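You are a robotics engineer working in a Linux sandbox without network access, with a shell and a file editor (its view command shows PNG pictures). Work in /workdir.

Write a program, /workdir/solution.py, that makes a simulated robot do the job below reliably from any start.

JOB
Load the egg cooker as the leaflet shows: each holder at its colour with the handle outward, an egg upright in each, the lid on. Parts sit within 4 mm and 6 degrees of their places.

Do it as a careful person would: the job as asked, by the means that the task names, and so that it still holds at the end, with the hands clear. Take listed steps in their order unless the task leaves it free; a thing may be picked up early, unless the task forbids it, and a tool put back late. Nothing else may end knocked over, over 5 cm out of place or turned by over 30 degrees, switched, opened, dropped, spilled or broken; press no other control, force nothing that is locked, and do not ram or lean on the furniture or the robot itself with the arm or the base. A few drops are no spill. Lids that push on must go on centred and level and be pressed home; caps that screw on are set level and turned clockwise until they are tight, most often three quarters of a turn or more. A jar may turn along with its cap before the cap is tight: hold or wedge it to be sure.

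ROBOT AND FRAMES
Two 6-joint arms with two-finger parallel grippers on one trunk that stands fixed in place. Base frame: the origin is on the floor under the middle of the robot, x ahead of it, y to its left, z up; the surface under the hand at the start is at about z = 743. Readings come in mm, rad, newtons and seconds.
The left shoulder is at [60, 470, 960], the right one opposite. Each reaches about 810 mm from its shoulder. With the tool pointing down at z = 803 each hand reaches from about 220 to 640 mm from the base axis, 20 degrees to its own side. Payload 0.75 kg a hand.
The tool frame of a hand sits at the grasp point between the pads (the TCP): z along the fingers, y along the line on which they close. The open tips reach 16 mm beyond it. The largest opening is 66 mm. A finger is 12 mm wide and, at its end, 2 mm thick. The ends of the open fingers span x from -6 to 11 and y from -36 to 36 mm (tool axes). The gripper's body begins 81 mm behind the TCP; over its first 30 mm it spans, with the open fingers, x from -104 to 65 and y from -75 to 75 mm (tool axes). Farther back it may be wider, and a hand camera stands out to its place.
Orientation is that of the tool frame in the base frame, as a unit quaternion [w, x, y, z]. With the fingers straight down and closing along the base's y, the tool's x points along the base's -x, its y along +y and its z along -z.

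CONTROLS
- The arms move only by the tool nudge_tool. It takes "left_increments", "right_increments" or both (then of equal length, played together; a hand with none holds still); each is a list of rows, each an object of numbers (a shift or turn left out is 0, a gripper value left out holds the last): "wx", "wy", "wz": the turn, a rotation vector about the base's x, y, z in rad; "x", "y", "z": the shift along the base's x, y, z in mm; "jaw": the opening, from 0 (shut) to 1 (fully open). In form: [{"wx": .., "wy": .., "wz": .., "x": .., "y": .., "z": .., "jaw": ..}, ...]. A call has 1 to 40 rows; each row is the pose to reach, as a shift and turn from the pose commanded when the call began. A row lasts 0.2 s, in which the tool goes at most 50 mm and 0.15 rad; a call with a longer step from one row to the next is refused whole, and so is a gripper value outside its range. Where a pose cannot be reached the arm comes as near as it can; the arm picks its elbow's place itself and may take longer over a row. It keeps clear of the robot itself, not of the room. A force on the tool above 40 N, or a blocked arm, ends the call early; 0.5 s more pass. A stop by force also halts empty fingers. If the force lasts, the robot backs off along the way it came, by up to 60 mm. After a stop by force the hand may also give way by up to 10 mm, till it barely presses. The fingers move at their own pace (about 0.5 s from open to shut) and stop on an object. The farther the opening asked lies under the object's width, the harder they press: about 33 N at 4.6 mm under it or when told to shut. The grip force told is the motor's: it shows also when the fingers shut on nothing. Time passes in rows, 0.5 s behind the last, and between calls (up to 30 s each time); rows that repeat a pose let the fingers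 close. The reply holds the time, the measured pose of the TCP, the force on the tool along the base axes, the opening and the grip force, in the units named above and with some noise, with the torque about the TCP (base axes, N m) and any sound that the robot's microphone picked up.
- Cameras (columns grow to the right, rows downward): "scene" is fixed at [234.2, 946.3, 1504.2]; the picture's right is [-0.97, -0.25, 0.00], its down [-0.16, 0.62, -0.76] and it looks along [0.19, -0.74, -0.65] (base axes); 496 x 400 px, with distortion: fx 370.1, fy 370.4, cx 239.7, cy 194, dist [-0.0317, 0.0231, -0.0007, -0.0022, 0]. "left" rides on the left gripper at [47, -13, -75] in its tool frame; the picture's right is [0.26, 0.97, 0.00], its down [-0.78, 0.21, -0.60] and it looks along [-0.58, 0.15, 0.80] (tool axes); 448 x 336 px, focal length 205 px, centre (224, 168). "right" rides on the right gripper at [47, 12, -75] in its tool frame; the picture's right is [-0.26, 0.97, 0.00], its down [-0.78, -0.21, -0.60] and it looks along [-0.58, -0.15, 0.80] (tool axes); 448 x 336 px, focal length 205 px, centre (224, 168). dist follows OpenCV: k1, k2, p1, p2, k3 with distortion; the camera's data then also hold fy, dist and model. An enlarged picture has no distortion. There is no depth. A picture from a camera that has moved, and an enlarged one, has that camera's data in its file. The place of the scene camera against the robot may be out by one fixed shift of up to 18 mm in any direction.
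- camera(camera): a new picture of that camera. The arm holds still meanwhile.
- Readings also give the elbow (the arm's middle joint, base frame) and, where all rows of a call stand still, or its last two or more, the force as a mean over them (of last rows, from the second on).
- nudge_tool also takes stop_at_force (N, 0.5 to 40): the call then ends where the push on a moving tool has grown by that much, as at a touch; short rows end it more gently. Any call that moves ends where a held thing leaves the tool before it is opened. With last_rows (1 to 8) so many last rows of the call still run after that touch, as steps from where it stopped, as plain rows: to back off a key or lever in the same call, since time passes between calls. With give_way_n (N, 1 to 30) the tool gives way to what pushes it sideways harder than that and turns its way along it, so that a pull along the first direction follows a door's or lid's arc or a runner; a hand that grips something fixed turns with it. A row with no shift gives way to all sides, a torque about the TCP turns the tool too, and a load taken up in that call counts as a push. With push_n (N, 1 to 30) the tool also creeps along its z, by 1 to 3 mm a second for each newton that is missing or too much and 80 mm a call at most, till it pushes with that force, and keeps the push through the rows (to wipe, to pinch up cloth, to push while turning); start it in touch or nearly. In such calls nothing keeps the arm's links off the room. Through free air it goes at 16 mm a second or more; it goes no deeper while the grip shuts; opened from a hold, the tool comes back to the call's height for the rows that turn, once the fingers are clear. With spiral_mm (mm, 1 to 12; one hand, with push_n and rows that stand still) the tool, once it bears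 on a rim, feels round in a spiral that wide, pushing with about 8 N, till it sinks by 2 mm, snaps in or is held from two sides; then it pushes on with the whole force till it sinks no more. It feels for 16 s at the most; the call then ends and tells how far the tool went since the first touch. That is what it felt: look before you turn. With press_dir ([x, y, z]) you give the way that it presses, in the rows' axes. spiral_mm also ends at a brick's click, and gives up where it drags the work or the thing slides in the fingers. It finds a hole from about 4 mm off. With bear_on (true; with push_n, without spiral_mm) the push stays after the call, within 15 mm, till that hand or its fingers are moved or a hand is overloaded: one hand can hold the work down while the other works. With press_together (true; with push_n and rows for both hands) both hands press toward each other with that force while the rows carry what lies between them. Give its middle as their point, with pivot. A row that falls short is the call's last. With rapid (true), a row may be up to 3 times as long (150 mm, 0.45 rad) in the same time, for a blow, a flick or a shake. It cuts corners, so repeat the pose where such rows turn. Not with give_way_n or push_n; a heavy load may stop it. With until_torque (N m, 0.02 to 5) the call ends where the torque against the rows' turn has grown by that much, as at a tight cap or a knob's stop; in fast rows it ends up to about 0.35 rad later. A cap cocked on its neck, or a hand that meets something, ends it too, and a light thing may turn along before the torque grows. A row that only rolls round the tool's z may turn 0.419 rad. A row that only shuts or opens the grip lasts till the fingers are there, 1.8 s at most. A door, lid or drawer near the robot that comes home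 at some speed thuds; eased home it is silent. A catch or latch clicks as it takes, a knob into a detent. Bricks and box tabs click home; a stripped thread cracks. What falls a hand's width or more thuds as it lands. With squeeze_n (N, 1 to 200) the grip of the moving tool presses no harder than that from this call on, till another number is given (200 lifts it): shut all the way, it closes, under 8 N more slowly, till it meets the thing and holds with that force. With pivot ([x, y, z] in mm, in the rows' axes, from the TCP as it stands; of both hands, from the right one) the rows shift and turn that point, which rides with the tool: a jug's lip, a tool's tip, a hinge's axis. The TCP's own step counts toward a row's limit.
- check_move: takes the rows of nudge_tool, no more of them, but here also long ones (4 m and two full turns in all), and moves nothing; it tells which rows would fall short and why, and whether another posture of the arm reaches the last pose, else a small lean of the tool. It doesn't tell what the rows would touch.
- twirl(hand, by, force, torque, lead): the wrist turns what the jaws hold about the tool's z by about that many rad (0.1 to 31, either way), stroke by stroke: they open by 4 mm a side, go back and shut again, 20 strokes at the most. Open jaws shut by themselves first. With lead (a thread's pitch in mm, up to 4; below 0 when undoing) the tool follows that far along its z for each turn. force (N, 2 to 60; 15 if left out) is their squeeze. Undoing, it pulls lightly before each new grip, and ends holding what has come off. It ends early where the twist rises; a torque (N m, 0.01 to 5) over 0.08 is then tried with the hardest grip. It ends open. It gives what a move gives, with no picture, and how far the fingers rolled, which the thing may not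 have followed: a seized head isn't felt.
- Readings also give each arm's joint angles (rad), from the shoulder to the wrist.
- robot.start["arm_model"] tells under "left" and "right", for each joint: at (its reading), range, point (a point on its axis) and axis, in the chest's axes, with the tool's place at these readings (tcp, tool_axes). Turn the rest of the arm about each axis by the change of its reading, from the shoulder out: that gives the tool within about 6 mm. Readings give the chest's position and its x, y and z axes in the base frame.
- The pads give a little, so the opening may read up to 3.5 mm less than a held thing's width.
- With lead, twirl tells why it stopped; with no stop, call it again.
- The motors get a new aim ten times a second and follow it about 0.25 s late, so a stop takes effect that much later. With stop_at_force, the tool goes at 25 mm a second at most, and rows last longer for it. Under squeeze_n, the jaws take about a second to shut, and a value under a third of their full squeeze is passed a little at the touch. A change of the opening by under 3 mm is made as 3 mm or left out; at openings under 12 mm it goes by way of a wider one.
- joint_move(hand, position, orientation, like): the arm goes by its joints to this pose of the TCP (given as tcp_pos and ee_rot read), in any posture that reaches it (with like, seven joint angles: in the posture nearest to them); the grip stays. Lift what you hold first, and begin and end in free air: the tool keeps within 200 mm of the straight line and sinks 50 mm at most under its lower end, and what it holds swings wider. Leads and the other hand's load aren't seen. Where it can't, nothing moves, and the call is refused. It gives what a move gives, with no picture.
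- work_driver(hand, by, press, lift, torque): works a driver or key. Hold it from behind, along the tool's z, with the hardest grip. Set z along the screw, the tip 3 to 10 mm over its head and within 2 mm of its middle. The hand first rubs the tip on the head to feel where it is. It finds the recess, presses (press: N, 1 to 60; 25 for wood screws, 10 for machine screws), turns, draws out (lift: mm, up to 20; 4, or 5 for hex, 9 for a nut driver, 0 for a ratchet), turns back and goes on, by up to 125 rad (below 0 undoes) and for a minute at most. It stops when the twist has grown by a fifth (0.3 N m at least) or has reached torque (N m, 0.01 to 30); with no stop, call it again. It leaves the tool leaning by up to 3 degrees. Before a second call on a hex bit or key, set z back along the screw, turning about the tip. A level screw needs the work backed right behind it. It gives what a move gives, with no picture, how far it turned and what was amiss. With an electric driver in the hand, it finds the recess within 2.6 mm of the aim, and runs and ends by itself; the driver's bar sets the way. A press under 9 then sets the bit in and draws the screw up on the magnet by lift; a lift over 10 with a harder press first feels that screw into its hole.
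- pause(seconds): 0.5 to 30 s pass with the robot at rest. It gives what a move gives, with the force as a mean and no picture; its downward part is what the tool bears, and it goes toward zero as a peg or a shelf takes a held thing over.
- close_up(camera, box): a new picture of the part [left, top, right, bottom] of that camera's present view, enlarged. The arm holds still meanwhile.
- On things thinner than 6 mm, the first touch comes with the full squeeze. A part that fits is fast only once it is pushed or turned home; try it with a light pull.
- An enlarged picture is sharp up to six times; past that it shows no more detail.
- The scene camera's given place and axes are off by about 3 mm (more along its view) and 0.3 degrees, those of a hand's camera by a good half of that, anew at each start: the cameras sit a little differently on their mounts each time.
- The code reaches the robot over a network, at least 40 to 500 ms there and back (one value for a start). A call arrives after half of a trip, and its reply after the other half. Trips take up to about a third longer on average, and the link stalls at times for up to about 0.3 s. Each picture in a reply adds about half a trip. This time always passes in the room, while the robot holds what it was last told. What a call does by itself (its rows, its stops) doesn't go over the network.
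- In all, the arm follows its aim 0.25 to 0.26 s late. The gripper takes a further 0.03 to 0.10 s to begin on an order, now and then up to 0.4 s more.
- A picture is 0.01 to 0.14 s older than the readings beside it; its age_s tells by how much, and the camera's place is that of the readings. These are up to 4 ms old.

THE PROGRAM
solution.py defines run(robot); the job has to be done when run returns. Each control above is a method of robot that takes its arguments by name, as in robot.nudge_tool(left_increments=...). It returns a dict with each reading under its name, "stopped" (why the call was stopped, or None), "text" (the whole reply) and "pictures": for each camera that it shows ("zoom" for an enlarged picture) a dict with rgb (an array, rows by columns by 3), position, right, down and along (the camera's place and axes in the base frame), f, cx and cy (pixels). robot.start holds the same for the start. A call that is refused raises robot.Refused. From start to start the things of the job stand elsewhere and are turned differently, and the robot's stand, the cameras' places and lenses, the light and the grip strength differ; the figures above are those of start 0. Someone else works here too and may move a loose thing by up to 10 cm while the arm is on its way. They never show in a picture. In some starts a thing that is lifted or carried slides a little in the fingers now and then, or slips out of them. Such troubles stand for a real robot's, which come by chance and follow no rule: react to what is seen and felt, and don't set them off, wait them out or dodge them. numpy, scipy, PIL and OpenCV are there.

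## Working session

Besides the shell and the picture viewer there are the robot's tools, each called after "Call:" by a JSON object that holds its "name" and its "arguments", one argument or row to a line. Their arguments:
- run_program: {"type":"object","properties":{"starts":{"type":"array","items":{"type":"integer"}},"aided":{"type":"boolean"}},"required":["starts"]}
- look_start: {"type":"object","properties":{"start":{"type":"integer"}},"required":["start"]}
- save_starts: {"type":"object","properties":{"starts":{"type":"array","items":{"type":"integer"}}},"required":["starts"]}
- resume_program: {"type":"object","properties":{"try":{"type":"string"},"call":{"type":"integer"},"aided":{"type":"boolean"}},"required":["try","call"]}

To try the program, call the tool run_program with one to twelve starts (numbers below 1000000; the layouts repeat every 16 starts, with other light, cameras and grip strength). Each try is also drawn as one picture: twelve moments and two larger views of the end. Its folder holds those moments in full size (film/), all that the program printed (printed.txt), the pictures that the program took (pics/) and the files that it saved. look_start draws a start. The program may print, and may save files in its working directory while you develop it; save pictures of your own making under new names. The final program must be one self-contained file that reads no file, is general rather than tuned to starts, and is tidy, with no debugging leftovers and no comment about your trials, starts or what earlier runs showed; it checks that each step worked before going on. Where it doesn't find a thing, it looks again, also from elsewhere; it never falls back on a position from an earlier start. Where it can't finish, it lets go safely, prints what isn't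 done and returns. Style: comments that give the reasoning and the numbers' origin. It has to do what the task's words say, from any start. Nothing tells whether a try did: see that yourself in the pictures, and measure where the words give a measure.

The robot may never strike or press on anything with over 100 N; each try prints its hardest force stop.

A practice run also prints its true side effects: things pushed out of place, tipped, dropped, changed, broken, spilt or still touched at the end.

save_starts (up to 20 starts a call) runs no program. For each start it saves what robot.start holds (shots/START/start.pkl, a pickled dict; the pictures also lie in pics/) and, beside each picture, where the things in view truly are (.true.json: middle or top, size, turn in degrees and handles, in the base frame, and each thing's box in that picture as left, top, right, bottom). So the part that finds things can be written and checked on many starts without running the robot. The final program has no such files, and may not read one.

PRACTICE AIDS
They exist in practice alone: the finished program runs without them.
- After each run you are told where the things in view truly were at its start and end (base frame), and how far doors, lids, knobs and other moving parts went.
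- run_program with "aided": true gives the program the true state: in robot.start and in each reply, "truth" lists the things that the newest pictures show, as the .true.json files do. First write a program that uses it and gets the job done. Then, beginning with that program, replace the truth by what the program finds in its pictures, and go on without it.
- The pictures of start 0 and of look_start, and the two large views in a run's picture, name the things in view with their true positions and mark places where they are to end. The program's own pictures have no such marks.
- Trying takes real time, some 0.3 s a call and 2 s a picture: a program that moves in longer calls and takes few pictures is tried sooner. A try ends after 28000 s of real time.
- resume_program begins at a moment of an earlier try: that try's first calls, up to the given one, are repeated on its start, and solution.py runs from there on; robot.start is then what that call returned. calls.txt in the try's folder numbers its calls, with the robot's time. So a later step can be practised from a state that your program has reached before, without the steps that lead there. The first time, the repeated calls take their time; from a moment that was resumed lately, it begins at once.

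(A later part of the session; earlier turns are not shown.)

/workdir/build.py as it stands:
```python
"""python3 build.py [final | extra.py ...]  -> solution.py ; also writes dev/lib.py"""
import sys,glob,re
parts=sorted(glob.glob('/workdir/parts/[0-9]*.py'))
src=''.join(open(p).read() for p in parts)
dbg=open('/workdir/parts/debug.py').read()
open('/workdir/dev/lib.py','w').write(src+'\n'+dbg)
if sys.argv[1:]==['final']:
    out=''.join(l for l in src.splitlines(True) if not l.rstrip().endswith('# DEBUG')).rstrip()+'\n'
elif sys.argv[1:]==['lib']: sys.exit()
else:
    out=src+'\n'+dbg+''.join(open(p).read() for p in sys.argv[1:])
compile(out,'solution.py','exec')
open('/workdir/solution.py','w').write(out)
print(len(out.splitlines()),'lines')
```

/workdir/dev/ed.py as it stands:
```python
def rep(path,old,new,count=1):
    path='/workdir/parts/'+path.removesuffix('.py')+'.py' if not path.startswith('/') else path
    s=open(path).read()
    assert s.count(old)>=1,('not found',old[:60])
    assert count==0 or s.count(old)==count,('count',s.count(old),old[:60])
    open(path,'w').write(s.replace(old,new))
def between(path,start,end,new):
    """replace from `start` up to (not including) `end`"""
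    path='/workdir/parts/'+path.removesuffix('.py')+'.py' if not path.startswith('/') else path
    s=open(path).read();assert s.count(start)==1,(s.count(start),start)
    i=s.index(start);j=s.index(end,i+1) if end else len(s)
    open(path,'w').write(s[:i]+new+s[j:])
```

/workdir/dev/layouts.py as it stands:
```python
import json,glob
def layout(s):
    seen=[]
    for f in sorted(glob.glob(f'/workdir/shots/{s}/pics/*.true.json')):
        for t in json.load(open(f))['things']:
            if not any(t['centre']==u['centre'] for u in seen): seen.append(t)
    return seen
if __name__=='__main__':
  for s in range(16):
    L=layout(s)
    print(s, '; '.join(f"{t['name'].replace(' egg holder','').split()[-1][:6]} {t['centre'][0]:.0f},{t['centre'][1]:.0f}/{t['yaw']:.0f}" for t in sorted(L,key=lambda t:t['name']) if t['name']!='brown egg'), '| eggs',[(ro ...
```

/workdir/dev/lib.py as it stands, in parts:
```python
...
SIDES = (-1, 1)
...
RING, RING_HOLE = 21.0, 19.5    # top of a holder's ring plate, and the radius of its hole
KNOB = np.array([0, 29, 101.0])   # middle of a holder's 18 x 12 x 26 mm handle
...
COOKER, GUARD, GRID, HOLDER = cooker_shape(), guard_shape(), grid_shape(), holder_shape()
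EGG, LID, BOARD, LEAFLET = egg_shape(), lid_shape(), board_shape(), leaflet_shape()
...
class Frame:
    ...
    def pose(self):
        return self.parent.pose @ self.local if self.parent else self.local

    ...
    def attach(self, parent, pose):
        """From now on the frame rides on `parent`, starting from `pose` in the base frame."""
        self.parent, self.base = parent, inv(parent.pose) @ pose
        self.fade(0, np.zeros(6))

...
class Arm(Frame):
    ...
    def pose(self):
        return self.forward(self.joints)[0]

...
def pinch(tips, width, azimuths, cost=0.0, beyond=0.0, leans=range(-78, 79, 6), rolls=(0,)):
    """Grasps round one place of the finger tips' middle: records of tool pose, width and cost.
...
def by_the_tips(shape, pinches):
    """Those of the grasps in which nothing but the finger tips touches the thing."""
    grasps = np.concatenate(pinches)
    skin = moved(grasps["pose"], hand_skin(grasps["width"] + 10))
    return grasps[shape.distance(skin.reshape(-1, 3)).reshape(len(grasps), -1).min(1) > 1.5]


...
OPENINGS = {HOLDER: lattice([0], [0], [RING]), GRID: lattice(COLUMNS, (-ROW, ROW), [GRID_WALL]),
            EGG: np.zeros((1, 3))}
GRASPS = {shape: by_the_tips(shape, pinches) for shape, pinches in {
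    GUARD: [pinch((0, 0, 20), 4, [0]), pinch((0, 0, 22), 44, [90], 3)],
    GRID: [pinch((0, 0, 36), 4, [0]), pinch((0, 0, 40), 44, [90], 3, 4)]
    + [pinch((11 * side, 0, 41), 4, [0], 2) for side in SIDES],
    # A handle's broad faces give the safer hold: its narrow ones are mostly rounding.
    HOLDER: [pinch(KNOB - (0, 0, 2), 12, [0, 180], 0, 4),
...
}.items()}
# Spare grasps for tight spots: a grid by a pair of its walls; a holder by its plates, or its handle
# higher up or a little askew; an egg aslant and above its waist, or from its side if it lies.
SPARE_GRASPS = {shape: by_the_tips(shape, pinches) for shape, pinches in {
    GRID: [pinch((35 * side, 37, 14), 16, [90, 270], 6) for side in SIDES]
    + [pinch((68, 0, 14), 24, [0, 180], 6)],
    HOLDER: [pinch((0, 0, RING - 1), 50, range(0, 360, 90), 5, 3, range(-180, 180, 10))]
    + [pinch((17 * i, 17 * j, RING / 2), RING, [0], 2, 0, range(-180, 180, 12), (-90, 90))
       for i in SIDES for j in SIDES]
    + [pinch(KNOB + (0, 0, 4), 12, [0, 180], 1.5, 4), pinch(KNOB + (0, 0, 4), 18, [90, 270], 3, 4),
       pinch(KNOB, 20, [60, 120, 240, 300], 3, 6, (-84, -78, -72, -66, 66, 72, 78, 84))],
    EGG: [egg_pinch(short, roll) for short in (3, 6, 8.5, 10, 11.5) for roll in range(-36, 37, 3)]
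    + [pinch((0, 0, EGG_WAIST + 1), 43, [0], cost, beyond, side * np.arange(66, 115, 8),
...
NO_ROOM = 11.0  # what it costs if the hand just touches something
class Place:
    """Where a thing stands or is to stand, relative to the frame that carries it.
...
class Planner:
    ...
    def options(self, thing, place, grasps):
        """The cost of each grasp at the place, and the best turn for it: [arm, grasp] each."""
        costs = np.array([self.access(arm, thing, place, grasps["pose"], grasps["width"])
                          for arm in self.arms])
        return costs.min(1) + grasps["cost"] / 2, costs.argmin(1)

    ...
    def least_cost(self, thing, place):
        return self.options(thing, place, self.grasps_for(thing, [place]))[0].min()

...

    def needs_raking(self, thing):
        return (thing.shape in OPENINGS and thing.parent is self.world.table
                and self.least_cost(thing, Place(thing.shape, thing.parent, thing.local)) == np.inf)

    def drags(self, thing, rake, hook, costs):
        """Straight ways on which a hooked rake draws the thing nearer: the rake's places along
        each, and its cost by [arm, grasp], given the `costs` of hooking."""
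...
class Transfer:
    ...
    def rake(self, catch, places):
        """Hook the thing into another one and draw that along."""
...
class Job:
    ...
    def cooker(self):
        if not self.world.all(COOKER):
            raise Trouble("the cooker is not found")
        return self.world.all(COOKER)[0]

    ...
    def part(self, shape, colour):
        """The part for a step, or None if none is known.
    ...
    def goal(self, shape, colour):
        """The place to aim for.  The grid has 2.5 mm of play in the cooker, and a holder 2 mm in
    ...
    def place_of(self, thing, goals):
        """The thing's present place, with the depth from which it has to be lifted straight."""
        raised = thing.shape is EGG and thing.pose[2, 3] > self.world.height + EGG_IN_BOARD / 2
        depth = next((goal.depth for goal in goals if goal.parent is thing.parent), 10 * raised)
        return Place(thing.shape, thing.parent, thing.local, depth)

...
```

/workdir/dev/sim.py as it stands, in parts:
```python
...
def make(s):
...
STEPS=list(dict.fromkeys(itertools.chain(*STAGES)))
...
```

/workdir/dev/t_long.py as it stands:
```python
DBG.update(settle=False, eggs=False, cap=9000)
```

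```bash
cd /workdir && python3 - <<'EOF'
import sys; sys.path.insert(0,'dev')
from ed import *
rep('6_plan','''    + [pinch(KNOB + (0, 0, 4), 12, [0, 180], 1.5, 4), pinch(KNOB + (0, 0, 4), 18, [90, 270], 3, 4),
       pinch(KNOB, 20, [60, 120, 240, 300], 3, 6, (-84, -78, -72, -66, 66, 72, 78, 84))],
''','''    + [pinch(KNOB + (0, 0, 4), 12, [0, 180], 1.5, 4), pinch(KNOB + (0, 0, 4), 18, [90, 270], 3, 4)]
    + [pinch(KNOB, 20, np.add((90, 270), skew), 4, 6, side * np.arange(48, 79, 6))
       for skew in (-32, -23, -14, 14, 23, 32) for side in SIDES],
''')
rep('6_plan','''# Spare grasps for tight spots: a grid by a pair of its walls; a holder by its plates, or its handle
# higher up or a little askew; an egg aslant and above its waist, or from its side if it lies.
''','''# Spare grasps for tight spots: a grid by a pair of its walls; an egg aslant and above its waist, or
# from its side if it lies; a holder by its plates, or its handle higher up or by two opposite
# edges.  The line between those is within 20 degrees of the closing line, so that friction holds.
''')
EOF
python3 build.py lib && cat > dev/fit3.py <<'EOF'
from sim import *
OLD = by_the_tips(HOLDER, [pinch((0, 0, RING - 1), 50, range(0, 360, 90), 5, 3, range(-180, 180, 10))]
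    + [pinch((17 * i, 17 * j, RING / 2), RING, [0], 2, 0, range(-180, 180, 12), (-90, 90)) for i in SIDES for j in SIDES]
    + [pinch(KNOB + (0, 0, up), width, np.add(faces, skew), cost + abs(skew) / 3, 4)
       for width, faces, cost in ((12, (0, 180), 1.5), (18, (90, 270), 3)) for up, skew in ((4, 0), (0, -6), (0, 6))])
NEW = SPARE_GRASPS[HOLDER]
print(len(OLD), len(NEW), len(K))
ks = sorted(K)[int(sys.argv[1])::2]
for s in ks:
    try: job = make(s)
    except Exception as e: continue
    pl = job.planner; out = []
    for st in STEPS[:2]:
        t = job.part(*st); g = job.goal(*st)
        if t: t.attach(g.parent, g.pose)
    for st in STEPS[2:8]:
        t = job.part(*st)
        if not t: continue
        g = job.goal(*st); p = job.place_of(t, [g]); r = []
        for place in (p, g):
            base = pl.options(t, place, GRASPS[HOLDER])[0].min()
            r += [min(base, pl.options(t, place, S)[0].min()) if base > 4 else base for S in (OLD, NEW)]
        if max(r[:2]) > 9: out.append(f'{st[1]} take {r[0]:.0f}/{r[1]:.0f}')
        if max(r[2:]) > 9: out.append(f'{st[1]} PUT {r[2]:.0f}/{r[3]:.0f}')
        t.attach(g.parent, g.pose)
    if out: print(s, s % 16, job.cooker.pose[:2, 3], *out, flush=True)
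EOF
cd dev && export OMP_NUM_THREADS=1 && (timeout 550 python3 fit3.py 0 > /tmp/f0.txt 2>&1 & timeout 550 python3 fit3.py 1 > /tmp/f1.txt 2>&1; wait); cat /tmp/f0.txt /tmp/f1.txt
```

```text
640 568 214
55 7 [602.6 148.8] white take inf/inf
87 7 [555.6 201.8] white take inf/inf
50023 7 [555.6 201.8] white take inf/inf
50039 7 [555.6 201.8] white take inf/inf
50055 7 [555.6 201.8] white take inf/inf
50112 0 [583.2 145. ] white take inf/inf red take inf/3
60009 9 [497.3 118.2] red take inf/inf
300001 1 [525.1 188.9] white take inf/29
300007 7 [602.8 148.4] white take inf/inf
300009 9 [497.2 118.6] red take inf/inf
300023 7 [602.8 148.4] white take inf/inf
300031 15 [579.9  35.5] white take 12/inf
300039 7 [555.8 201.3] white take inf/inf
300047 15 [578.9 -64.4] blue PUT 13/3
300055 7 [555.6 201.4] white take inf/inf
300071 7 [555.8 201.3] white take inf/inf
300073 9 [497.2 118.6] red take inf/inf
300143 15 [579.9  35.5] white take 12/inf
920009 9 [480.3 214. ] red take 25/25
920017 1 [521. 183.] white take inf/19
640 568 214
7 7 [602.6 148.8] white take inf/inf
23 7 [542.2 204.7] white take inf/inf
39 7 [555.6 201.8] white take inf/inf
71 7 [555.6 201.8] white take inf/inf
103 7 [602.6 148.8] white take inf/inf
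50007 7 [602.6 148.8] white take inf/inf
50048 0 [583.2 145. ] white take inf/inf red take inf/3
60001 1 [524.8 189.9] white take inf/29
70001 1 [525.8 188.9] white take inf/29
70031 15 [580.5  35.3] white take 12/inf
300081 1 [525.1 188.9] white take inf/29
300087 7 [555.6 201.4] white take inf/inf
300103 7 [555.6 201.4] white take inf/inf
300159 15 [579.9  35.6] white take 11/inf
500007 7 [607.6 248.8] white take inf/inf
```

```bash
cd /workdir && python3 - <<'EOF'
import sys; sys.path.insert(0,'dev')
from ed import *
rep('6_plan','''    + [pinch(KNOB + (0, 0, 4), 12, [0, 180], 1.5, 4), pinch(KNOB + (0, 0, 4), 18, [90, 270], 3, 4)]
''','''    + [pinch(KNOB + (0, 0, 4), 12, [0, 180], 1.5, 4), pinch(KNOB + (0, 0, 4), 18, [90, 270], 3, 4),
       pinch(KNOB, 12, [-6, 6, 174, 186], 9, 4)]
''')
EOF
python3 build.py lib && cd dev && sed -i 's/^ks = .*/ks = list(map(int, sys.argv[1:])) if len(sys.argv) > 2 else sorted(K)[int(sys.argv[1])::2]/' fit3.py && OMP_NUM_THREADS=1 python3 fit3.py 300031 300159 70031 300047 50002 60001 920009; sed -n 1,200p ../parts/7_look.py
```

```text
640 676 214
300031 15 [579.9  35.5] white take 12/14
300159 15 [579.9  35.6] white take 11/14
70031 15 [580.5  35.3] white take 12/15
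300047 15 [578.9 -64.4] blue PUT 13/3
60001 1 [524.8 189.9] white take inf/29
920009 9 [480.3 214. ] red take 25/25
# ------------------------------------------------------------------------------------- looking

WANTED = {COOKER: 1, LEAFLET: 1, GUARD: 1, GRID: 1, LID: 1, BOARD: 1, EGG: 6, HOLDER: 6}
CELLS = [(x, side) for side in SIDES for x in COLUMNS]
COLOURS = ("black", "white", "blue", "green", "yellow", "red")  # as the leaflet takes them


class Lookout:
    """Finds the things and keeps track of them, with the scene's and the hands' cameras."""

    def __init__(self, robot, planner):
        self.planner, self.world, self.arms = planner, planner.world, planner.arms
        # Its given place may be out by up to 18 mm, and its axes by 0.3 degrees.
        self.scene = Camera(robot, "scene", self.world.belief, None, doubt(10, 10, 0.3, 0.3))

    def overview(self, points, per_mm):
        """The scene camera's picture of the points, without what the arms hide."""
        view = self.scene.view(points, per_mm)
        for arm in self.arms:
            arm.hide(view)
        return view

    def tour(self, point, count, arms=None):
        """Pictures of a point by the nearest hand, from postures that differ widely."""
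        for arm in sorted(arms or self.arms, key=lambda arm: norm(arm.shoulder - point)):
            postures = self.planner.viewpoints(arm, point)
            postures = postures[np.abs(postures[:, 5]) < 2.4]
            if len(postures):
                novelty = np.full(len(postures), np.inf)
                for _ in range(count):
                    posture = postures[novelty.argmax()]
                    novelty = np.minimum(novelty, norm(postures - posture, axis=1))
                    self.planner.travel(arm, posture, FULL_OPENING)
                    yield arm.look()
                return

    def take_in(self, view, but=None):
        """Correct the estimates by all that a picture shows; returns what it should show but
        does not."""
        absent = []
        for thing in self.planner.others(but):
            share = self.world.share_in_view(view, thing) if thing.shape is not LEAFLET else 0
            seen = share > 0.2 and self.world.observe(view, thing)
            per_mm = view.focal / norm(thing.middle - view.camera.pose[:3, 3])
            if not seen and share > 0.7 and per_mm > 0.4:
                debug_say("absent", thing, round(share, 2), round(norm(view.camera.pose[:3, 3] - thing.middle)))  # DEBUG
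                absent.append(thing)
        return absent

    def confirm(self, view, thing):
        """Whether the thing is seen.  What is round it comes first, since that fixes the camera."""
        self.take_in(view, thing)
        return self.world.observe(view, thing, nudged=True)

    def look_again(self, thing):
        """Look for the thing from other sides, and forget it if it is not there.

        In the cooker a forgotten thing is hard to find again, so there each look is wider.
        """
        for view in self.tour(thing.middle, 6 if thing.in_cooker else 2):
            if self.confirm(view, thing):
                return True
            thing.loosen(thing.in_cooker * doubt(4, 5, 10, 6), shift(*thing.middle))
        self.world.forget(thing)
        return False

    def close_ups(self, thing):
        """Enlarged pictures of a thing, from four sides on which little of it is hidden."""
        def plain(view):
            self.take_in(view, thing)
            return self.world.share_in_view(view, thing) > 0.4
        for view in itertools.islice(filter(plain, self.tour(thing.middle, 9)), 4):
            yield view.camera.view(thing.surroundings(8), 3)

    def tell_axis(self, egg, turns):
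        """Find which of these turns about its middle sets a fallen egg's pose right.

        It looks much the same end for end, so enlarged pictures have to tell.  If they show no egg
        at all, it is forgotten.
        """
        middle = shift(z=EGG.high[2] / 2)
        turns, spread = middle @ turns @ inv(middle), np.diag(doubt(3, 3, 5, 5) ** 2)
        hits = np.zeros(len(turns))
        for view in self.close_ups(egg):
            hits += [view.fit(EGG, pose, pose, spread, self.world.blockers(view, egg))[3]
                     for pose in inv(view.camera.pose) @ egg.pose @ turns]
        debug_say("ends", np.sort(hits)[::-1][:6])  # DEBUG
        egg.attach(egg.parent, egg.pose @ turns[hits.argmax()])
        egg.loosen(doubt(4, 4, 8, 8), shift(*egg.middle))
        if not sum(self.world.observe(view, egg) for view in self.close_ups(egg)):
            self.world.forget(egg)

    def shell_votes(self, view, points):
        """What a picture tells for or against an unknown egg at each point."""
        seen = moved(inv(view.camera.pose), points)
        known = [blocker for blocker in self.world.blockers(view) if blocker[0] is EGG]
        telling = view.shows(points, self.world) & ~view.blocked(2 * seen, known)   # none behind it
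        return telling * np.where(is_shell(view.colours(seen)), 1.0, -2.0)

    def search_cooker(self, cooker):
        """Look for an egg that has fallen into the cooker, where it may lie at any height and
        angle: it fills the space that looks brown from all sides."""
        axes = np.arange(-100, 101, 5), np.arange(-70, 71, 5), np.arange(FLOOR, RIM + 40, 5)
        points, votes = moved(cooker.pose, lattice(*axes)), np.zeros(list(map(len, axes)))
        for view in self.tour(cooker.pose[:3, 3] + (0, 0, RIM), 6):
            self.take_in(view)
            votes += uniform_filter(self.shell_votes(view, points).reshape(votes.shape), 7)
        debug_say("stray", votes.max(), points[votes.argmax()])  # DEBUG
        if votes.max() > 0.8:   # one clear view is worth 1, but the walls hide much
            egg = Thing(EGG, cooker, shift(*points[votes.argmax()]) @ shift(z=-EGG.high[2] / 2))
            self.world.things.append(egg)
            x, y, z = unit(box_skin((-1, -1, -1, 1, 1, 1), 0.5)).T
            self.tell_axis(egg, about("z", np.arctan2(y, x)) @ about("y", np.arccos(z)))

    def read_marks(self, view, cooker):
        """The colours that a picture shows on the rim, as votes: [colour, cell]."""
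        pose, blockers = inv(view.camera.pose) @ cooker.pose, self.world.blockers(view, cooker)
        names = []
        for x, side in CELLS:
            mark, metal = (view.colour(moved(pose @ shift(x, side * MARK_ROW, RIM),
                                             lattice(along, (-2, 2), [0])), blockers)
                           for along in ((-10, -3, 3, 10), (-28, -23, 23, 28)))
            names.append(colour_name(mark, metal, 0.8))
        return np.array([[name == colour for name in names] for colour in COLOURS])

    def missing(self):
        return [shape for shape, count in WANTED.items() if len(self.world.all(shape)) < count]

    def take_stock(self, view, spot=None):
        """Round a spot, or else everywhere: forget what has gone, and find what is missing."""
        world = self.world
        area = world.area if spot is None else around(spot, 190)
        for thing in self.take_in(view):
            inside = (thing.middle[:2] > area[:2]).all() and (thing.middle[:2] < area[2:]).all()
            loose = thing.parent is world.table and thing.shape is not COOKER
            if inside and loose and not world.observe(view, thing, nudged=True):
                world.forget(thing)
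        for shape in self.missing():
            world.discover(view, shape, WANTED[shape] - len(world.all(shape)), area)
        spots = world.spots
        plain = ((spots[:, :2] - 30 > area[:2]) & (spots[:, :2] + 30 < area[2:])).all(1)
        for corner in lattice((-25, 25), (-25, 25), [10]):
            plain &= view.shows(spots + corner, world)
        world.unseen[plain] *= 0.2

    def survey(self):
        """Take stock by the scene camera, and again if the work turns out to lie to one side."""
        self.planner.park()
        for _ in range(2):
            area, heights = self.world.area, self.world.height + np.array([-8, 157])
            self.take_stock(self.overview(lattice(area[::2], area[1::2], heights), 1.0))
            if not self.missing() or abs(self.world.area[1] - area[1]) < 150:
                break

    def likely_spots(self):
        """How likely each spot is to hold a missing thing, before any looking."""
        spots = self.world.spots + (0, 0, 30)
        gaps = clearance(spots[:, None], self.world.things, 300)
        chances = np.exp(-norm((spots - spots.mean(0)) / (350, 650, np.inf), axis=1) ** 2)
        hints = [place for shape, place in self.world.vacated.items() if shape in self.missing()]
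        hints += [board.middle for board in self.world.all(BOARD) if EGG in self.missing()]
        for hint in hints:      # a thing is moved by up to 100 mm, or rolls about as far
            chances += 8 * np.exp(-(norm(spots - hint, axis=1) / 130) ** 2)
        return chances * (gaps > 5)

    def search(self):
        """Look with the hands for what is still missing."""
        nearness = np.exp(-(norm(SPOTS[:, None] - SPOTS, axis=2) / 70) ** 2)
        for _ in range(14):
            if not self.missing():
                break
            best = (nearness @ (self.world.unseen * self.likely_spots())).argmax()
            spot = self.world.spots[best] + (0, 0, 20)
            debug_say("search", spot, [NAMES[s] for s in self.missing()])  # DEBUG
            self.world.unseen[nearness[best] > 0.4] *= 0.3    # even if no hand gets a view of it
            for view in self.tour(spot, 2):
                self.take_stock(view, spot)
                if not self.missing():
                    break
```

```bash
cd /workdir && python3 - <<'EOF'
import sys; sys.path.insert(0,'dev')
from ed import *
between('6_plan','# Spare grasps for tight spots','    EGG: [egg_pinch','''# Spare grasps for tight spots: a grid by a pair of its walls; a holder by its plates, or its handle
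# higher up or askew; an egg aslant and above its waist, or from its side if it lies.
SPARE_GRASPS = {shape: by_the_tips(shape, pinches) for shape, pinches in {
    GRID: [pinch((35 * side, 37, 14), 16, [90, 270], 6) for side in SIDES]
    + [pinch((68, 0, 14), 24, [0, 180], 6)],
    # Within 20 degrees of a handle's diagonal friction keeps it askew; near a face it turns square.
    HOLDER: [pinch((0, 0, RING - 1), 50, range(0, 360, 90), 5, 3, range(-180, 180, 10)),
             pinch(KNOB + (0, 0, 4), 12, [0, 180], 1.5, 4),
             pinch(KNOB + (0, 0, 4), 18, [90, 270], 3, 4), pinch(KNOB, 12, [-6, 6, 174, 186], 9, 4)]
    + [pinch(KNOB, 20, np.add((90, 270), skew), 4, 6, side * np.arange(48, 79, 6))
       for skew in (-32, -23, -14, 14, 23, 32) for side in SIDES]
    + [pinch((17 * i, 17 * j, RING / 2), RING, [0], 2, 0, range(-180, 180, 12), (-90, 90))
       for i in SIDES for j in SIDES],
''')
rep('6_plan','''    def needs_raking(self, thing):
        return (thing.shape in OPENINGS and thing.parent is self.world.table
                and self.least_cost(thing, Place(thing.shape, thing.parent, thing.local)) == np.inf)
''','''    def needs_raking(self, thing):
        """Whether no hand can take the thing.  If one barely can, every second try is by rake."""
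        limit = NO_ROOM if thing.tries and thing.tries % 2 == 0 else np.inf
        return (thing.shape in OPENINGS and thing.parent is self.world.table
                and self.least_cost(thing, Place(thing.shape, thing.parent, thing.local)) >= limit)
''')
EOF
grep -n "tries" parts/*.py; python3 build.py dev/t_long.py; awk 'length>100 && !/DEBUG/' parts/[0-9]*
```

```text
parts/4_belief.py:82:        self.tries = 0          # how often the robot has set about moving it
parts/4_belief.py:233:        if merit and thing.shape is HOLDER and not thing.tries:     # later the hand shades it
parts/6_plan.py:304:        limit = NO_ROOM if thing.tries and thing.tries % 2 == 0 else np.inf
parts/8_transfer.py:31:        for tries_left in (2, 1, 0):
parts/8_transfer.py:39:            if is_egg or not tries_left or norm((inv(way()[0]) @ arm.tool.pose)[:3:2, 3]) < 3.5:
parts/9_job.py:65:            supports.index(part.parent), part.tries,
parts/9_job.py:124:        thing.tries += 1
parts/9_job.py:202:                   if not thing.tries or thing.parent is not self.world.table]
2497 lines
```

Call:
{"name": "run_program", "arguments": {
  "starts": [920015,50002,60001,500007,300031]
}}

```text
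start 920015: the program ran to its end; ended at 2487 s after 1407 calls; force stops 0; side effects: none; picture: runs/056_start920015/film.png
truly, at the start (base frame, mm): element guard middle [373.0, 203.0, 765.0], turned -129.0 degrees; holder grid middle [708.0, 226.0, 774.0], turned -88.0 degrees; red egg holder middle [657.0, -416.0, 805.0], turned 116.0 degrees; brown egg middle [517.0, -532.0, 783.0], turned -91.0 degrees; yellow egg holder middle [353.0, -183.0, 805.0], turned 113.0 degrees; brown egg middle [515.0, -598.0, 783.0], turned -91.0 degrees; green egg holder middle [685.0, -300.0, 805.0], turned 106.0 degrees; brown egg middle [583.0, -534.0, 783.0], turned -91.0 degrees; blue egg holder middle [397.0, -317.0, 805.0], turned -147.0 degrees; brown egg middle [581.0, -600.0, 783.0], turned -91.0 degrees; white egg holder middle [723.0, -191.0, 805.0], turned 60.0 degrees; brown egg middle [649.0, -536.0, 783.0], turned -91.0 degrees; black egg holder middle [537.0, -296.0, 805.0], turned 84.0 degrees; brown egg middle [760.0, -472.0, 777.0], turned -101.0 degrees; cooker lid middle [584.0, 425.0, 764.0], turned -11.0 degrees; egg board middle [582.0, -567.0, 758.0], turned -91.0 degrees
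truly, at the end (base frame, mm): element guard middle [577.0, -63.0, 795.0], turned 89.0 degrees; holder grid middle [576.0, -63.0, 816.0], turned -90.0 degrees; red egg holder middle [532.0, 6.0, 847.0], turned 90.0 degrees; brown egg middle [614.0, -133.0, 824.0], turned -89.0 degrees; yellow egg holder middle [533.0, -64.0, 847.0], turned 89.0 degrees; brown egg middle [615.0, -63.0, 824.0], turned 55.0 degrees; green egg holder middle [532.0, -133.0, 847.0], turned 90.0 degrees; brown egg middle [537.0, -64.0, 824.0], turned -87.0 degrees; blue egg holder middle [620.0, 5.0, 847.0], turned -90.0 degrees; brown egg middle [536.0, 5.0, 824.0], turned -141.0 degrees; white egg holder middle [620.0, -63.0, 847.0], turned -91.0 degrees; brown egg middle [615.0, 5.0, 824.0], turned -54.0 degrees; black egg holder middle [618.0, -133.0, 847.0], turned -88.0 degrees; brown egg middle [537.0, -133.0, 824.0], turned -108.0 degrees; cooker lid middle [579.0, -63.0, 868.0], turned -91.0 degrees
Trouble: the egg is no longer where it was
Trouble: the egg is no longer where it was
Trouble: the egg does not fit its place as it is held
The egg cooker is loaded.

start 50002: the program ran to its end; ended at 5991 s after 2813 calls; force stops 0; side effects: none; picture: runs/056_start50002/film.png
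truly, at the start (base frame, mm): element guard middle [410.0, 389.0, 765.0], turned 1.0 degrees; holder grid middle [830.0, 373.0, 774.0], turned -94.0 degrees; red egg holder middle [660.0, -241.0, 805.0], turned 75.0 degrees; brown egg middle [568.0, -329.0, 783.0], turned -94.0 degrees; yellow egg holder middle [446.0, -43.0, 805.0], turned 114.0 degrees; brown egg middle [564.0, -395.0, 783.0], turned -94.0 degrees; green egg holder middle [669.0, -156.0, 805.0], turned 97.0 degrees; brown egg middle [634.0, -334.0, 783.0], turned -94.0 degrees; blue egg holder middle [474.0, -275.0, 805.0], turned -109.0 degrees; brown egg middle [630.0, -400.0, 783.0], turned -94.0 degrees; white egg holder middle [543.0, -86.0, 805.0], turned -95.0 degrees; brown egg middle [821.0, -317.0, 777.0], turned -6.0 degrees; black egg holder middle [522.0, -188.0, 805.0], turned -48.0 degrees; brown egg middle [826.0, -382.0, 777.0], turned 101.0 degrees; cooker lid middle [789.0, 571.0, 764.0], turned 7.0 degrees
truly, at the end (base frame, mm): element guard middle [601.0, 92.0, 795.0], turned 88.0 degrees; holder grid middle [599.0, 92.0, 816.0], turned -92.0 degrees; red egg holder middle [557.0, 163.0, 847.0], turned 88.0 degrees; brown egg middle [562.0, 163.0, 824.0], turned 15.0 degrees; yellow egg holder middle [557.0, 92.0, 847.0], turned 89.0 degrees; brown egg middle [636.0, 22.0, 824.0], turned -67.0 degrees; green egg holder middle [554.0, 24.0, 847.0], turned 87.0 degrees; brown egg middle [562.0, 92.0, 824.0], turned 2.0 degrees; blue egg holder middle [646.0, 161.0, 847.0], turned -92.0 degrees; white egg holder middle [644.0, 92.0, 847.0], turned -92.0 degrees; brown egg middle [821.0, -317.0, 777.0], turned -6.0 degrees; black egg holder middle [641.0, 22.0, 847.0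], turned -92.0 degrees; brown egg middle [639.0, 92.0, 824.0], turned -77.0 degrees; cooker lid middle [789.0, 571.0, 764.0], turned 7.0 degrees
Trouble: the holder grid is not where the rake should have left it
Trouble: no hand can get at the egg
Trouble: the holder grid is no longer where it was
Trouble: the egg does not fit its place as it is held
Trouble: no hand can get at the egg
Trouble: the right arm did not finish its move: right hand out of reach, approached as far as the arm can
Trouble: no hand can get at the egg
Trouble: the right arm did not finish its move: right hand out of reach, approached as far as the arm can
Trouble: no hand can get at the egg
Trouble: the right arm did not finish its move: right hand out of reach, approached as far as the arm can
Trouble: no hand can get at the egg
Trouble: the right arm did not finish its move: right hand out of reach, approached as far as the arm can
Trouble: no hand can get at the egg
Trouble: the right arm did not finish its move: right hand out of reach, approached as far as the arm can
Trouble: no hand can get at the egg
Trouble: the right arm did not finish its move: right hand out of reach, approached as far as the arm can
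Trouble: no hand can get at the egg
Trouble: the right arm did not finish its move: right hand out of reach, approached as far as the arm can
Trouble: no hand can get at the egg
Trouble: the right arm did not finish its move: right hand out of reach, approached as far as the arm can
Giving up: nothing more may go in while a part is out of its place
Not in place: the egg for the blue mark, the egg for the green mark, the lid

start 60001: the program ran to its end; ended at 1993 s after 1091 calls; force stops 0; side effects: none; picture: runs/056_start60001/film.png
truly, at the start (base frame, mm): element guard middle [338.0, 428.0, 760.0], turned 134.0 degrees; holder grid middle [605.0, 483.0, 769.0], turned 104.0 degrees; red egg holder middle [713.0, -118.0, 800.0], turned 98.0 degrees; brown egg middle [630.0, -219.0, 777.0], turned -79.0 degrees; yellow egg holder middle [450.0, -3.0, 800.0], turned 84.0 degrees; brown egg middle [642.0, -284.0, 777.0], turned -79.0 degrees; green egg holder middle [564.0, -61.0, 800.0], turned 105.0 degrees; brown egg middle [694.0, -206.0, 777.0], turned -79.0 degrees; blue egg holder middle [498.0, -199.0, 800.0], turned -79.0 degrees; brown egg middle [636.0, -374.0, 771.0], turned -138.0 degrees; white egg holder middle [637.0, -1.0, 800.0], turned -101.0 degrees; brown egg middle [759.0, -193.0, 777.0], turned -79.0 degrees; black egg holder middle [364.0, -90.0, 800.0], turned 52.0 degrees; brown egg middle [772.0, -258.0, 777.0], turned -79.0 degrees; cooker lid middle [351.0, 679.0, 759.0], turned -9.0 degrees
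truly, at the end (base frame, mm): element guard middle [522.0, 183.0, 790.0], turned 103.0 degrees; holder grid middle [520.0, 184.0, 811.0], turned 103.0 degrees; red egg holder middle [461.0, 242.0, 842.0], turned 103.0 degrees; brown egg middle [541.0, 261.0, 819.0], turned 46.0 degrees; yellow egg holder middle [480.0, 174.0, 842.0], turned 103.0 degrees; brown egg middle [559.0, 193.0, 819.0], turned 20.0 degrees; green egg holder middle [494.0, 106.0, 842.0], turned 103.0 degrees; brown egg middle [498.0, 107.0, 819.0], turned -35.0 degrees; blue egg holder middle [545.0, 263.0, 842.0], turned -77.0 degrees; brown egg middle [574.0, 125.0, 819.0], turned -80.0 degrees; white egg holder middle [563.0, 194.0, 842.0], turned -77.0 degrees; brown egg middle [466.0, 243.0, 819.0], turned -149.0 degrees; black egg holder middle [579.0, 126.0, 842.0], turned -77.0 degrees; brown egg middle [484.0, 175.0, 819.0], turned -112.0 degrees; cooker lid middle [523.0, 184.0, 863.0], turned -77.0 degrees
Trouble: the element guard is no longer where it was
The egg cooker is loaded.

start 500007: the program ran to its end; ended at 4721 s after 2250 calls; force stops 0; side effects: none; picture: runs/056_start500007/film.png
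truly, at the start (base frame, mm): element guard middle [433.0, 506.0, 767.0], turned 128.0 degrees; holder grid middle [815.0, 517.0, 776.0], turned -91.0 degrees; red egg holder middle [664.0, -88.0, 807.0], turned 68.0 degrees; brown egg middle [575.0, -168.0, 784.0], turned -93.0 degrees; yellow egg holder middle [465.0, 49.0, 807.0], turned 20.0 degrees; brown egg middle [527.0, -335.0, 778.0], turned 171.0 degrees; green egg holder middle [572.0, 75.0, 807.0], turned 85.0 degrees; brown egg middle [640.0, -172.0, 784.0], turned -93.0 degrees; blue egg holder middle [406.0, -34.0, 807.0], turned 173.0 degrees; brown egg middle [597.0, -324.0, 778.0], turned -124.0 degrees; white egg holder middle [754.0, 103.0, 807.0], turned -74.0 degrees; brown egg middle [706.0, -175.0, 784.0], turned -93.0 degrees; black egg holder middle [553.0, -20.0, 807.0], turned -117.0 degrees; brown egg middle [785.0, -164.0, 778.0], turned 15.0 degrees; cooker lid middle [577.0, 767.0, 766.0], turned 51.0 degrees
truly, at the end (base frame, mm): holder grid middle [600.0, 253.0, 818.0], turned -93.0 degrees; red egg holder middle [561.0, 326.0, 849.0], turned 86.0 degrees; brown egg middle [641.0, 321.0, 826.0], turned 8.0 degrees; yellow egg holder middle [556.0, 255.0, 849.0], turned 87.0 degrees; brown egg middle [633.0, 182.0, 826.0], turned -162.0 degrees; green egg holder middle [551.0, 187.0, 849.0], turned 86.0 degrees; brown egg middle [556.0, 187.0, 826.0], turned -81.0 degrees; blue egg holder middle [646.0, 321.0, 849.0], turned -94.0 degrees; brown egg middle [638.0, 251.0, 826.0], turned -53.0 degrees; white egg holder middle [642.0, 251.0, 849.0], turned -94.0 degrees; brown egg middle [565.0, 325.0, 826.0], turned 154.0 degrees; black egg holder middle [638.0, 182.0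, 849.0], turned -94.0 degrees; brown egg middle [724.0, -373.0, 771.0], turned -120.0 degrees; cooker lid middle [577.0, 767.0, 766.0], turned 51.0 degrees
Trouble: the holder grid is no longer where it was
Trouble: no hand can bring the egg to its place
Trouble: the egg does not fit its place as it is held
Trouble: no hand can bring the egg to its place
Trouble: no hand can bring the egg to its place
Trouble: no hand can bring the egg to its place
Trouble: no hand can bring the egg to its place
Trouble: no hand can bring the egg to its place
Trouble: no hand can bring the egg to its place
Trouble: no hand can bring the egg to its place
Giving up: nothing more may go in while a part is out of its place
Not in place: the egg for the yellow mark, the lid

start 300031: the program ran to its end; ended at 3147 s after 1542 calls; force stops 2, the hardest at 45 N; side effects: none; picture: runs/056_start300031/film.png
truly, at the start (base frame, mm): element guard middle [374.0, 303.0, 767.0], turned -129.0 degrees; holder grid middle [709.0, 325.0, 776.0], turned -88.0 degrees; red egg holder middle [658.0, -316.0, 807.0], turned 116.0 degrees; brown egg middle [517.0, -432.0, 784.0], turned -91.0 degrees; yellow egg holder middle [354.0, -83.0, 807.0], turned 113.0 degrees; brown egg middle [516.0, -498.0, 784.0], turned -91.0 degrees; green egg holder middle [686.0, -200.0, 807.0], turned 106.0 degrees; brown egg middle [583.0, -434.0, 784.0], turned -91.0 degrees; blue egg holder middle [397.0, -217.0, 807.0], turned -147.0 degrees; brown egg middle [582.0, -500.0, 784.0], turned -91.0 degrees; white egg holder middle [724.0, -92.0, 807.0], turned 60.0 degrees; brown egg middle [649.0, -436.0, 784.0], turned -91.0 degrees; black egg holder middle [538.0, -197.0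, 807.0], turned 84.0 degrees; brown egg middle [760.0, -372.0, 778.0], turned -101.0 degrees; cooker lid middle [586.0, 525.0, 766.0], turned -11.0 degrees
truly, at the end (base frame, mm): element guard middle [576.0, 38.0, 797.0], turned -91.0 degrees; holder grid middle [577.0, 36.0, 818.0], turned -91.0 degrees; red egg holder middle [536.0, 105.0, 849.0], turned 89.0 degrees; brown egg middle [615.0, 36.0, 826.0], turned -21.0 degrees; yellow egg holder middle [535.0, 37.0, 849.0], turned 90.0 degrees; brown egg middle [616.0, -33.0, 826.0], turned -61.0 degrees; green egg holder middle [534.0, -32.0, 849.0], turned 89.0 degrees; brown egg middle [538.0, -33.0, 826.0], turned -101.0 degrees; blue egg holder middle [620.0, 105.0, 849.0], turned -90.0 degrees; brown egg middle [615.0, 105.0, 826.0], turned -14.0 degrees; white egg holder middle [620.0, 36.0, 849.0], turned -90.0 degrees; brown egg middle [540.0, 37.0, 826.0], turned -30.0 degrees; black egg holder middle [621.0, -33.0, 849.0], turned -91.0 degrees; brown egg middle [541.0, 105.0, 826.0], turned -10.0 degrees; cooker lid middle [580.0, 37.0, 870.0], turned -90.0 degrees
Trouble: no hand can bring the element guard to its place
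Trouble: the left arm did not finish its move: stopped in row 6 (left hand): the force on the tool passed its limit at 40 N (the readings are from after the stop); the commanded pose is now the measured one
Trouble: no hand can bring the egg to its place
Trouble: no hand can bring the egg to its place
Trouble: no hand can bring the egg to its place
Trouble: no hand can bring the egg to its place
Trouble: the left arm did not finish its move: stopped in row 2 (left hand): the force on the tool passed its limit at 45 N (the readings are from after the stop); the commanded pose is now the measured one
Not in place: the egg for the green mark
```

```bash
cd /workdir && grep -v "fit#" runs/056_start300031/log.txt | grep -n -B14 -A6 "TROUBLE the left" | cut -c1-190; echo; grep -v "fit#" runs/056_start300031/log.txt | grep -B3 "TROUBLE no hand" | cut -c1-170;  grep "review the egg for the green" runs/056_start300031/log.txt
```

```text
46-[330] in hand True 43.6 [-0.  -0.8 -0.3 -0.2  0.2  0.4] 
47-[330] put costs 18.904072374280652
48-[347] in hand True 43.6 [-0.1 -0.8 -0.3  0.1  0.   0.6] 
49-[347] put costs 16.617872025037773
50-[354] in hand True 43.6 [-0.1 -0.6 -0.3 -0.1  0.   0.5] 
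51-[369] hover [-0.5  0.2 79.9 -0.2 -0.3  0.3]
52-[371] down 60.0 [-0.9 -1.8 55.6 -0.6  0.2  0.1] [1.6, -2.7, 0.0]
53-[371] in hand True 43.6 [-0.1 -0.8 -0.3 -0.4  0.   0.5] 
54-[374] down 6 [-0.7 -0.8  2.6 -0.6  0.   0.1] [1.5, -1.6, -1.2]
55-[388] hover [ 1.  -0.4  4.1 -0.1 -0.2 -0.1]
56-[389] down 0 [-0.9 -1.5 -0.1 -0.2  0.1 -0. ] [-4.4, 5.3, 2.3]
57-[390] press 2.5 [-0.9 -1.5 -0.1 -0.2  0.1 -0. ] [-6.6, 6.6, 1.3]
58-[390] before release 
59-      send left t=396.0 rows=6 tcp=[562.6  54.1 831.2] F=[-1.5, 4.9, -1.8] w=49.2 g=0.1 ['stopped in row 6 (left hand): the force on the tool passed its limit at 40 N (the readings are fr
60:[396] TROUBLE the left arm did not finish its move: stopped in row 6 (left hand): the force on the tool passed its limit at 40 N (the readings are from after the stop); the commanded pose
61-[475] review the element guard 0.64 [-1.8 -1.9  0.2  0.1  0.  -0. ]
62-[475] bring the holder grid 0.0 False
63-saved 4 t = 474.6
64-[475] plan holder grid take [ 2. inf] leave [2.3 inf] -> left 4.5 goal lean/roll [-42.   0.] w 44.0 tips [ 0.   2.7 37. ] 1
65-[490] bend 97 at grasp [ 0.3 -0.7 -0.7 -0.1  0.1  0.2]
66-[493] closed 43.6 [ 0.6 -0.5 -0.7 -0.2  0.1 -0.1] 
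--
546-[2791] put costs 0.14562273329046643
547-[2808] in hand True 21.0 [-0.8 -0.5  0.2 -0.3  0.3  0.1] 
548-[2808] put costs 0.1258915508961658
549-[2815] in hand True 21.0 [-0.7 -0.4  0.2 -0.2  0.2  0.2] 
550-[2820] hover [ 0.4 -0.5 53.3 -0.3  0.1 -0.1]
551-[2822] down 36 [ 0.6  0.3 38.8  0.6 -0.2 -0.4] [2.5, -2.0, 2.3]
552-[2822] in hand True 20.8 [  4.2   1.2   0.4   4.1 -12.7   0.1] 
553-[2825] down 56 [-0.4  0.1 51.1 -0.4  0.4 -0.2] [0.5, -1.0, -5.4]
554-[2825] in hand True 21.0 [  5.2   1.2   1.    4.  -15.4  -0.2] 
555-[2839] hover [ 0.3 -0.4 53.3 -0.1 -0.1 -0. ]
556-[2841] down 36 [-1.9 -0.1 34.  -0.2  0.2  0.2] [1.3, -0.2, 0.6]
557-[2841] in hand True 21.0 [  5.3   1.2   1.1   4.1 -15.3  -0. ] 
558-[2844] down 6 [-2.   0.3  7.4 -0.2  0.   0.1] [-2.6, 3.4, 6.2]
559-      send left t=2851.6 rows=2 tcp=[575.8  48.9 889.5] F=[-1.7, 0.4, -0.2] w=21.0 g=24.4 ['stopped in row 2 (left hand): the force on the tool passed its limit at 45 N (the readings are
560:[2852] TROUBLE the left arm did not finish its move: stopped in row 2 (left hand): the force on the tool passed its limit at 45 N (the readings are from after the stop); the commanded po
561-[2858] in hand True 21.0 [  5.6   1.4   0.9   4.8 -16.5  -0.3] 
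562-[2952] forget lid [269.6  -6.5 750. ]
563-[2962] search [270.   -5.2 770.5] ['lid']
564-[2988] found lid [262.5  -8.  766.6] 0
565-[3021] absent holder grid 0.73 282
566-[3041] review the lid inf None

[216] left True [ 0.2  0.5  0.1 -0.  -0.   0.1] 
saved 2 t = 216.5
[216] no way [ 0. inf] [inf inf]
[216] TROUBLE no hand can bring the element guard to its place
--
[2464] bring the egg for the green mark 6.0 [-0.8  0.3  1.9 -0.2 -6.1 -0. ]
saved 27 t = 2464.0
[2464] no way [inf inf] [ inf 16.7]
[2464] TROUBLE no hand can bring the egg to its place
--
[2539] bring the egg for the green mark 6.0 [-0.7  0.5  2.   0.3 -6.7  0. ]
saved 28 t = 2539.2
[2539] no way [inf inf] [ inf 16.5]
[2539] TROUBLE no hand can bring the egg to its place
--
[2616] bring the egg for the green mark 6.0 [-0.8  0.5  2.   0.7 -7.   0.1]
saved 29 t = 2616.5
[2616] no way [inf inf] [ inf 16.6]
[2616] TROUBLE no hand can bring the egg to its place
--
[2692] bring the egg for the green mark 6.0 [-0.8  0.6  2.   0.9 -7.3  0.1]
saved 30 t = 2691.5
[2692] no way [inf inf] [ inf 16.5]
[2692] TROUBLE no hand can bring the egg to its place
[2395] review the egg for the green mark 0.99 [-0.8  0.3  2.  -0.2 -6.  -0. ]
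[2539] review the egg for the green mark 1.11 [-0.7  0.5  2.   0.3 -6.7  0. ]
[2616] review the egg for the green mark 1.17 [-0.8  0.5  2.   0.7 -7.   0.1]
[2692] review the egg for the green mark 1.23 [-0.8  0.6  2.   0.9 -7.3  0.1]
[2767] review the egg for the green mark 1.23 [-0.8  0.6  2.   0.8 -7.4  0.1]
```

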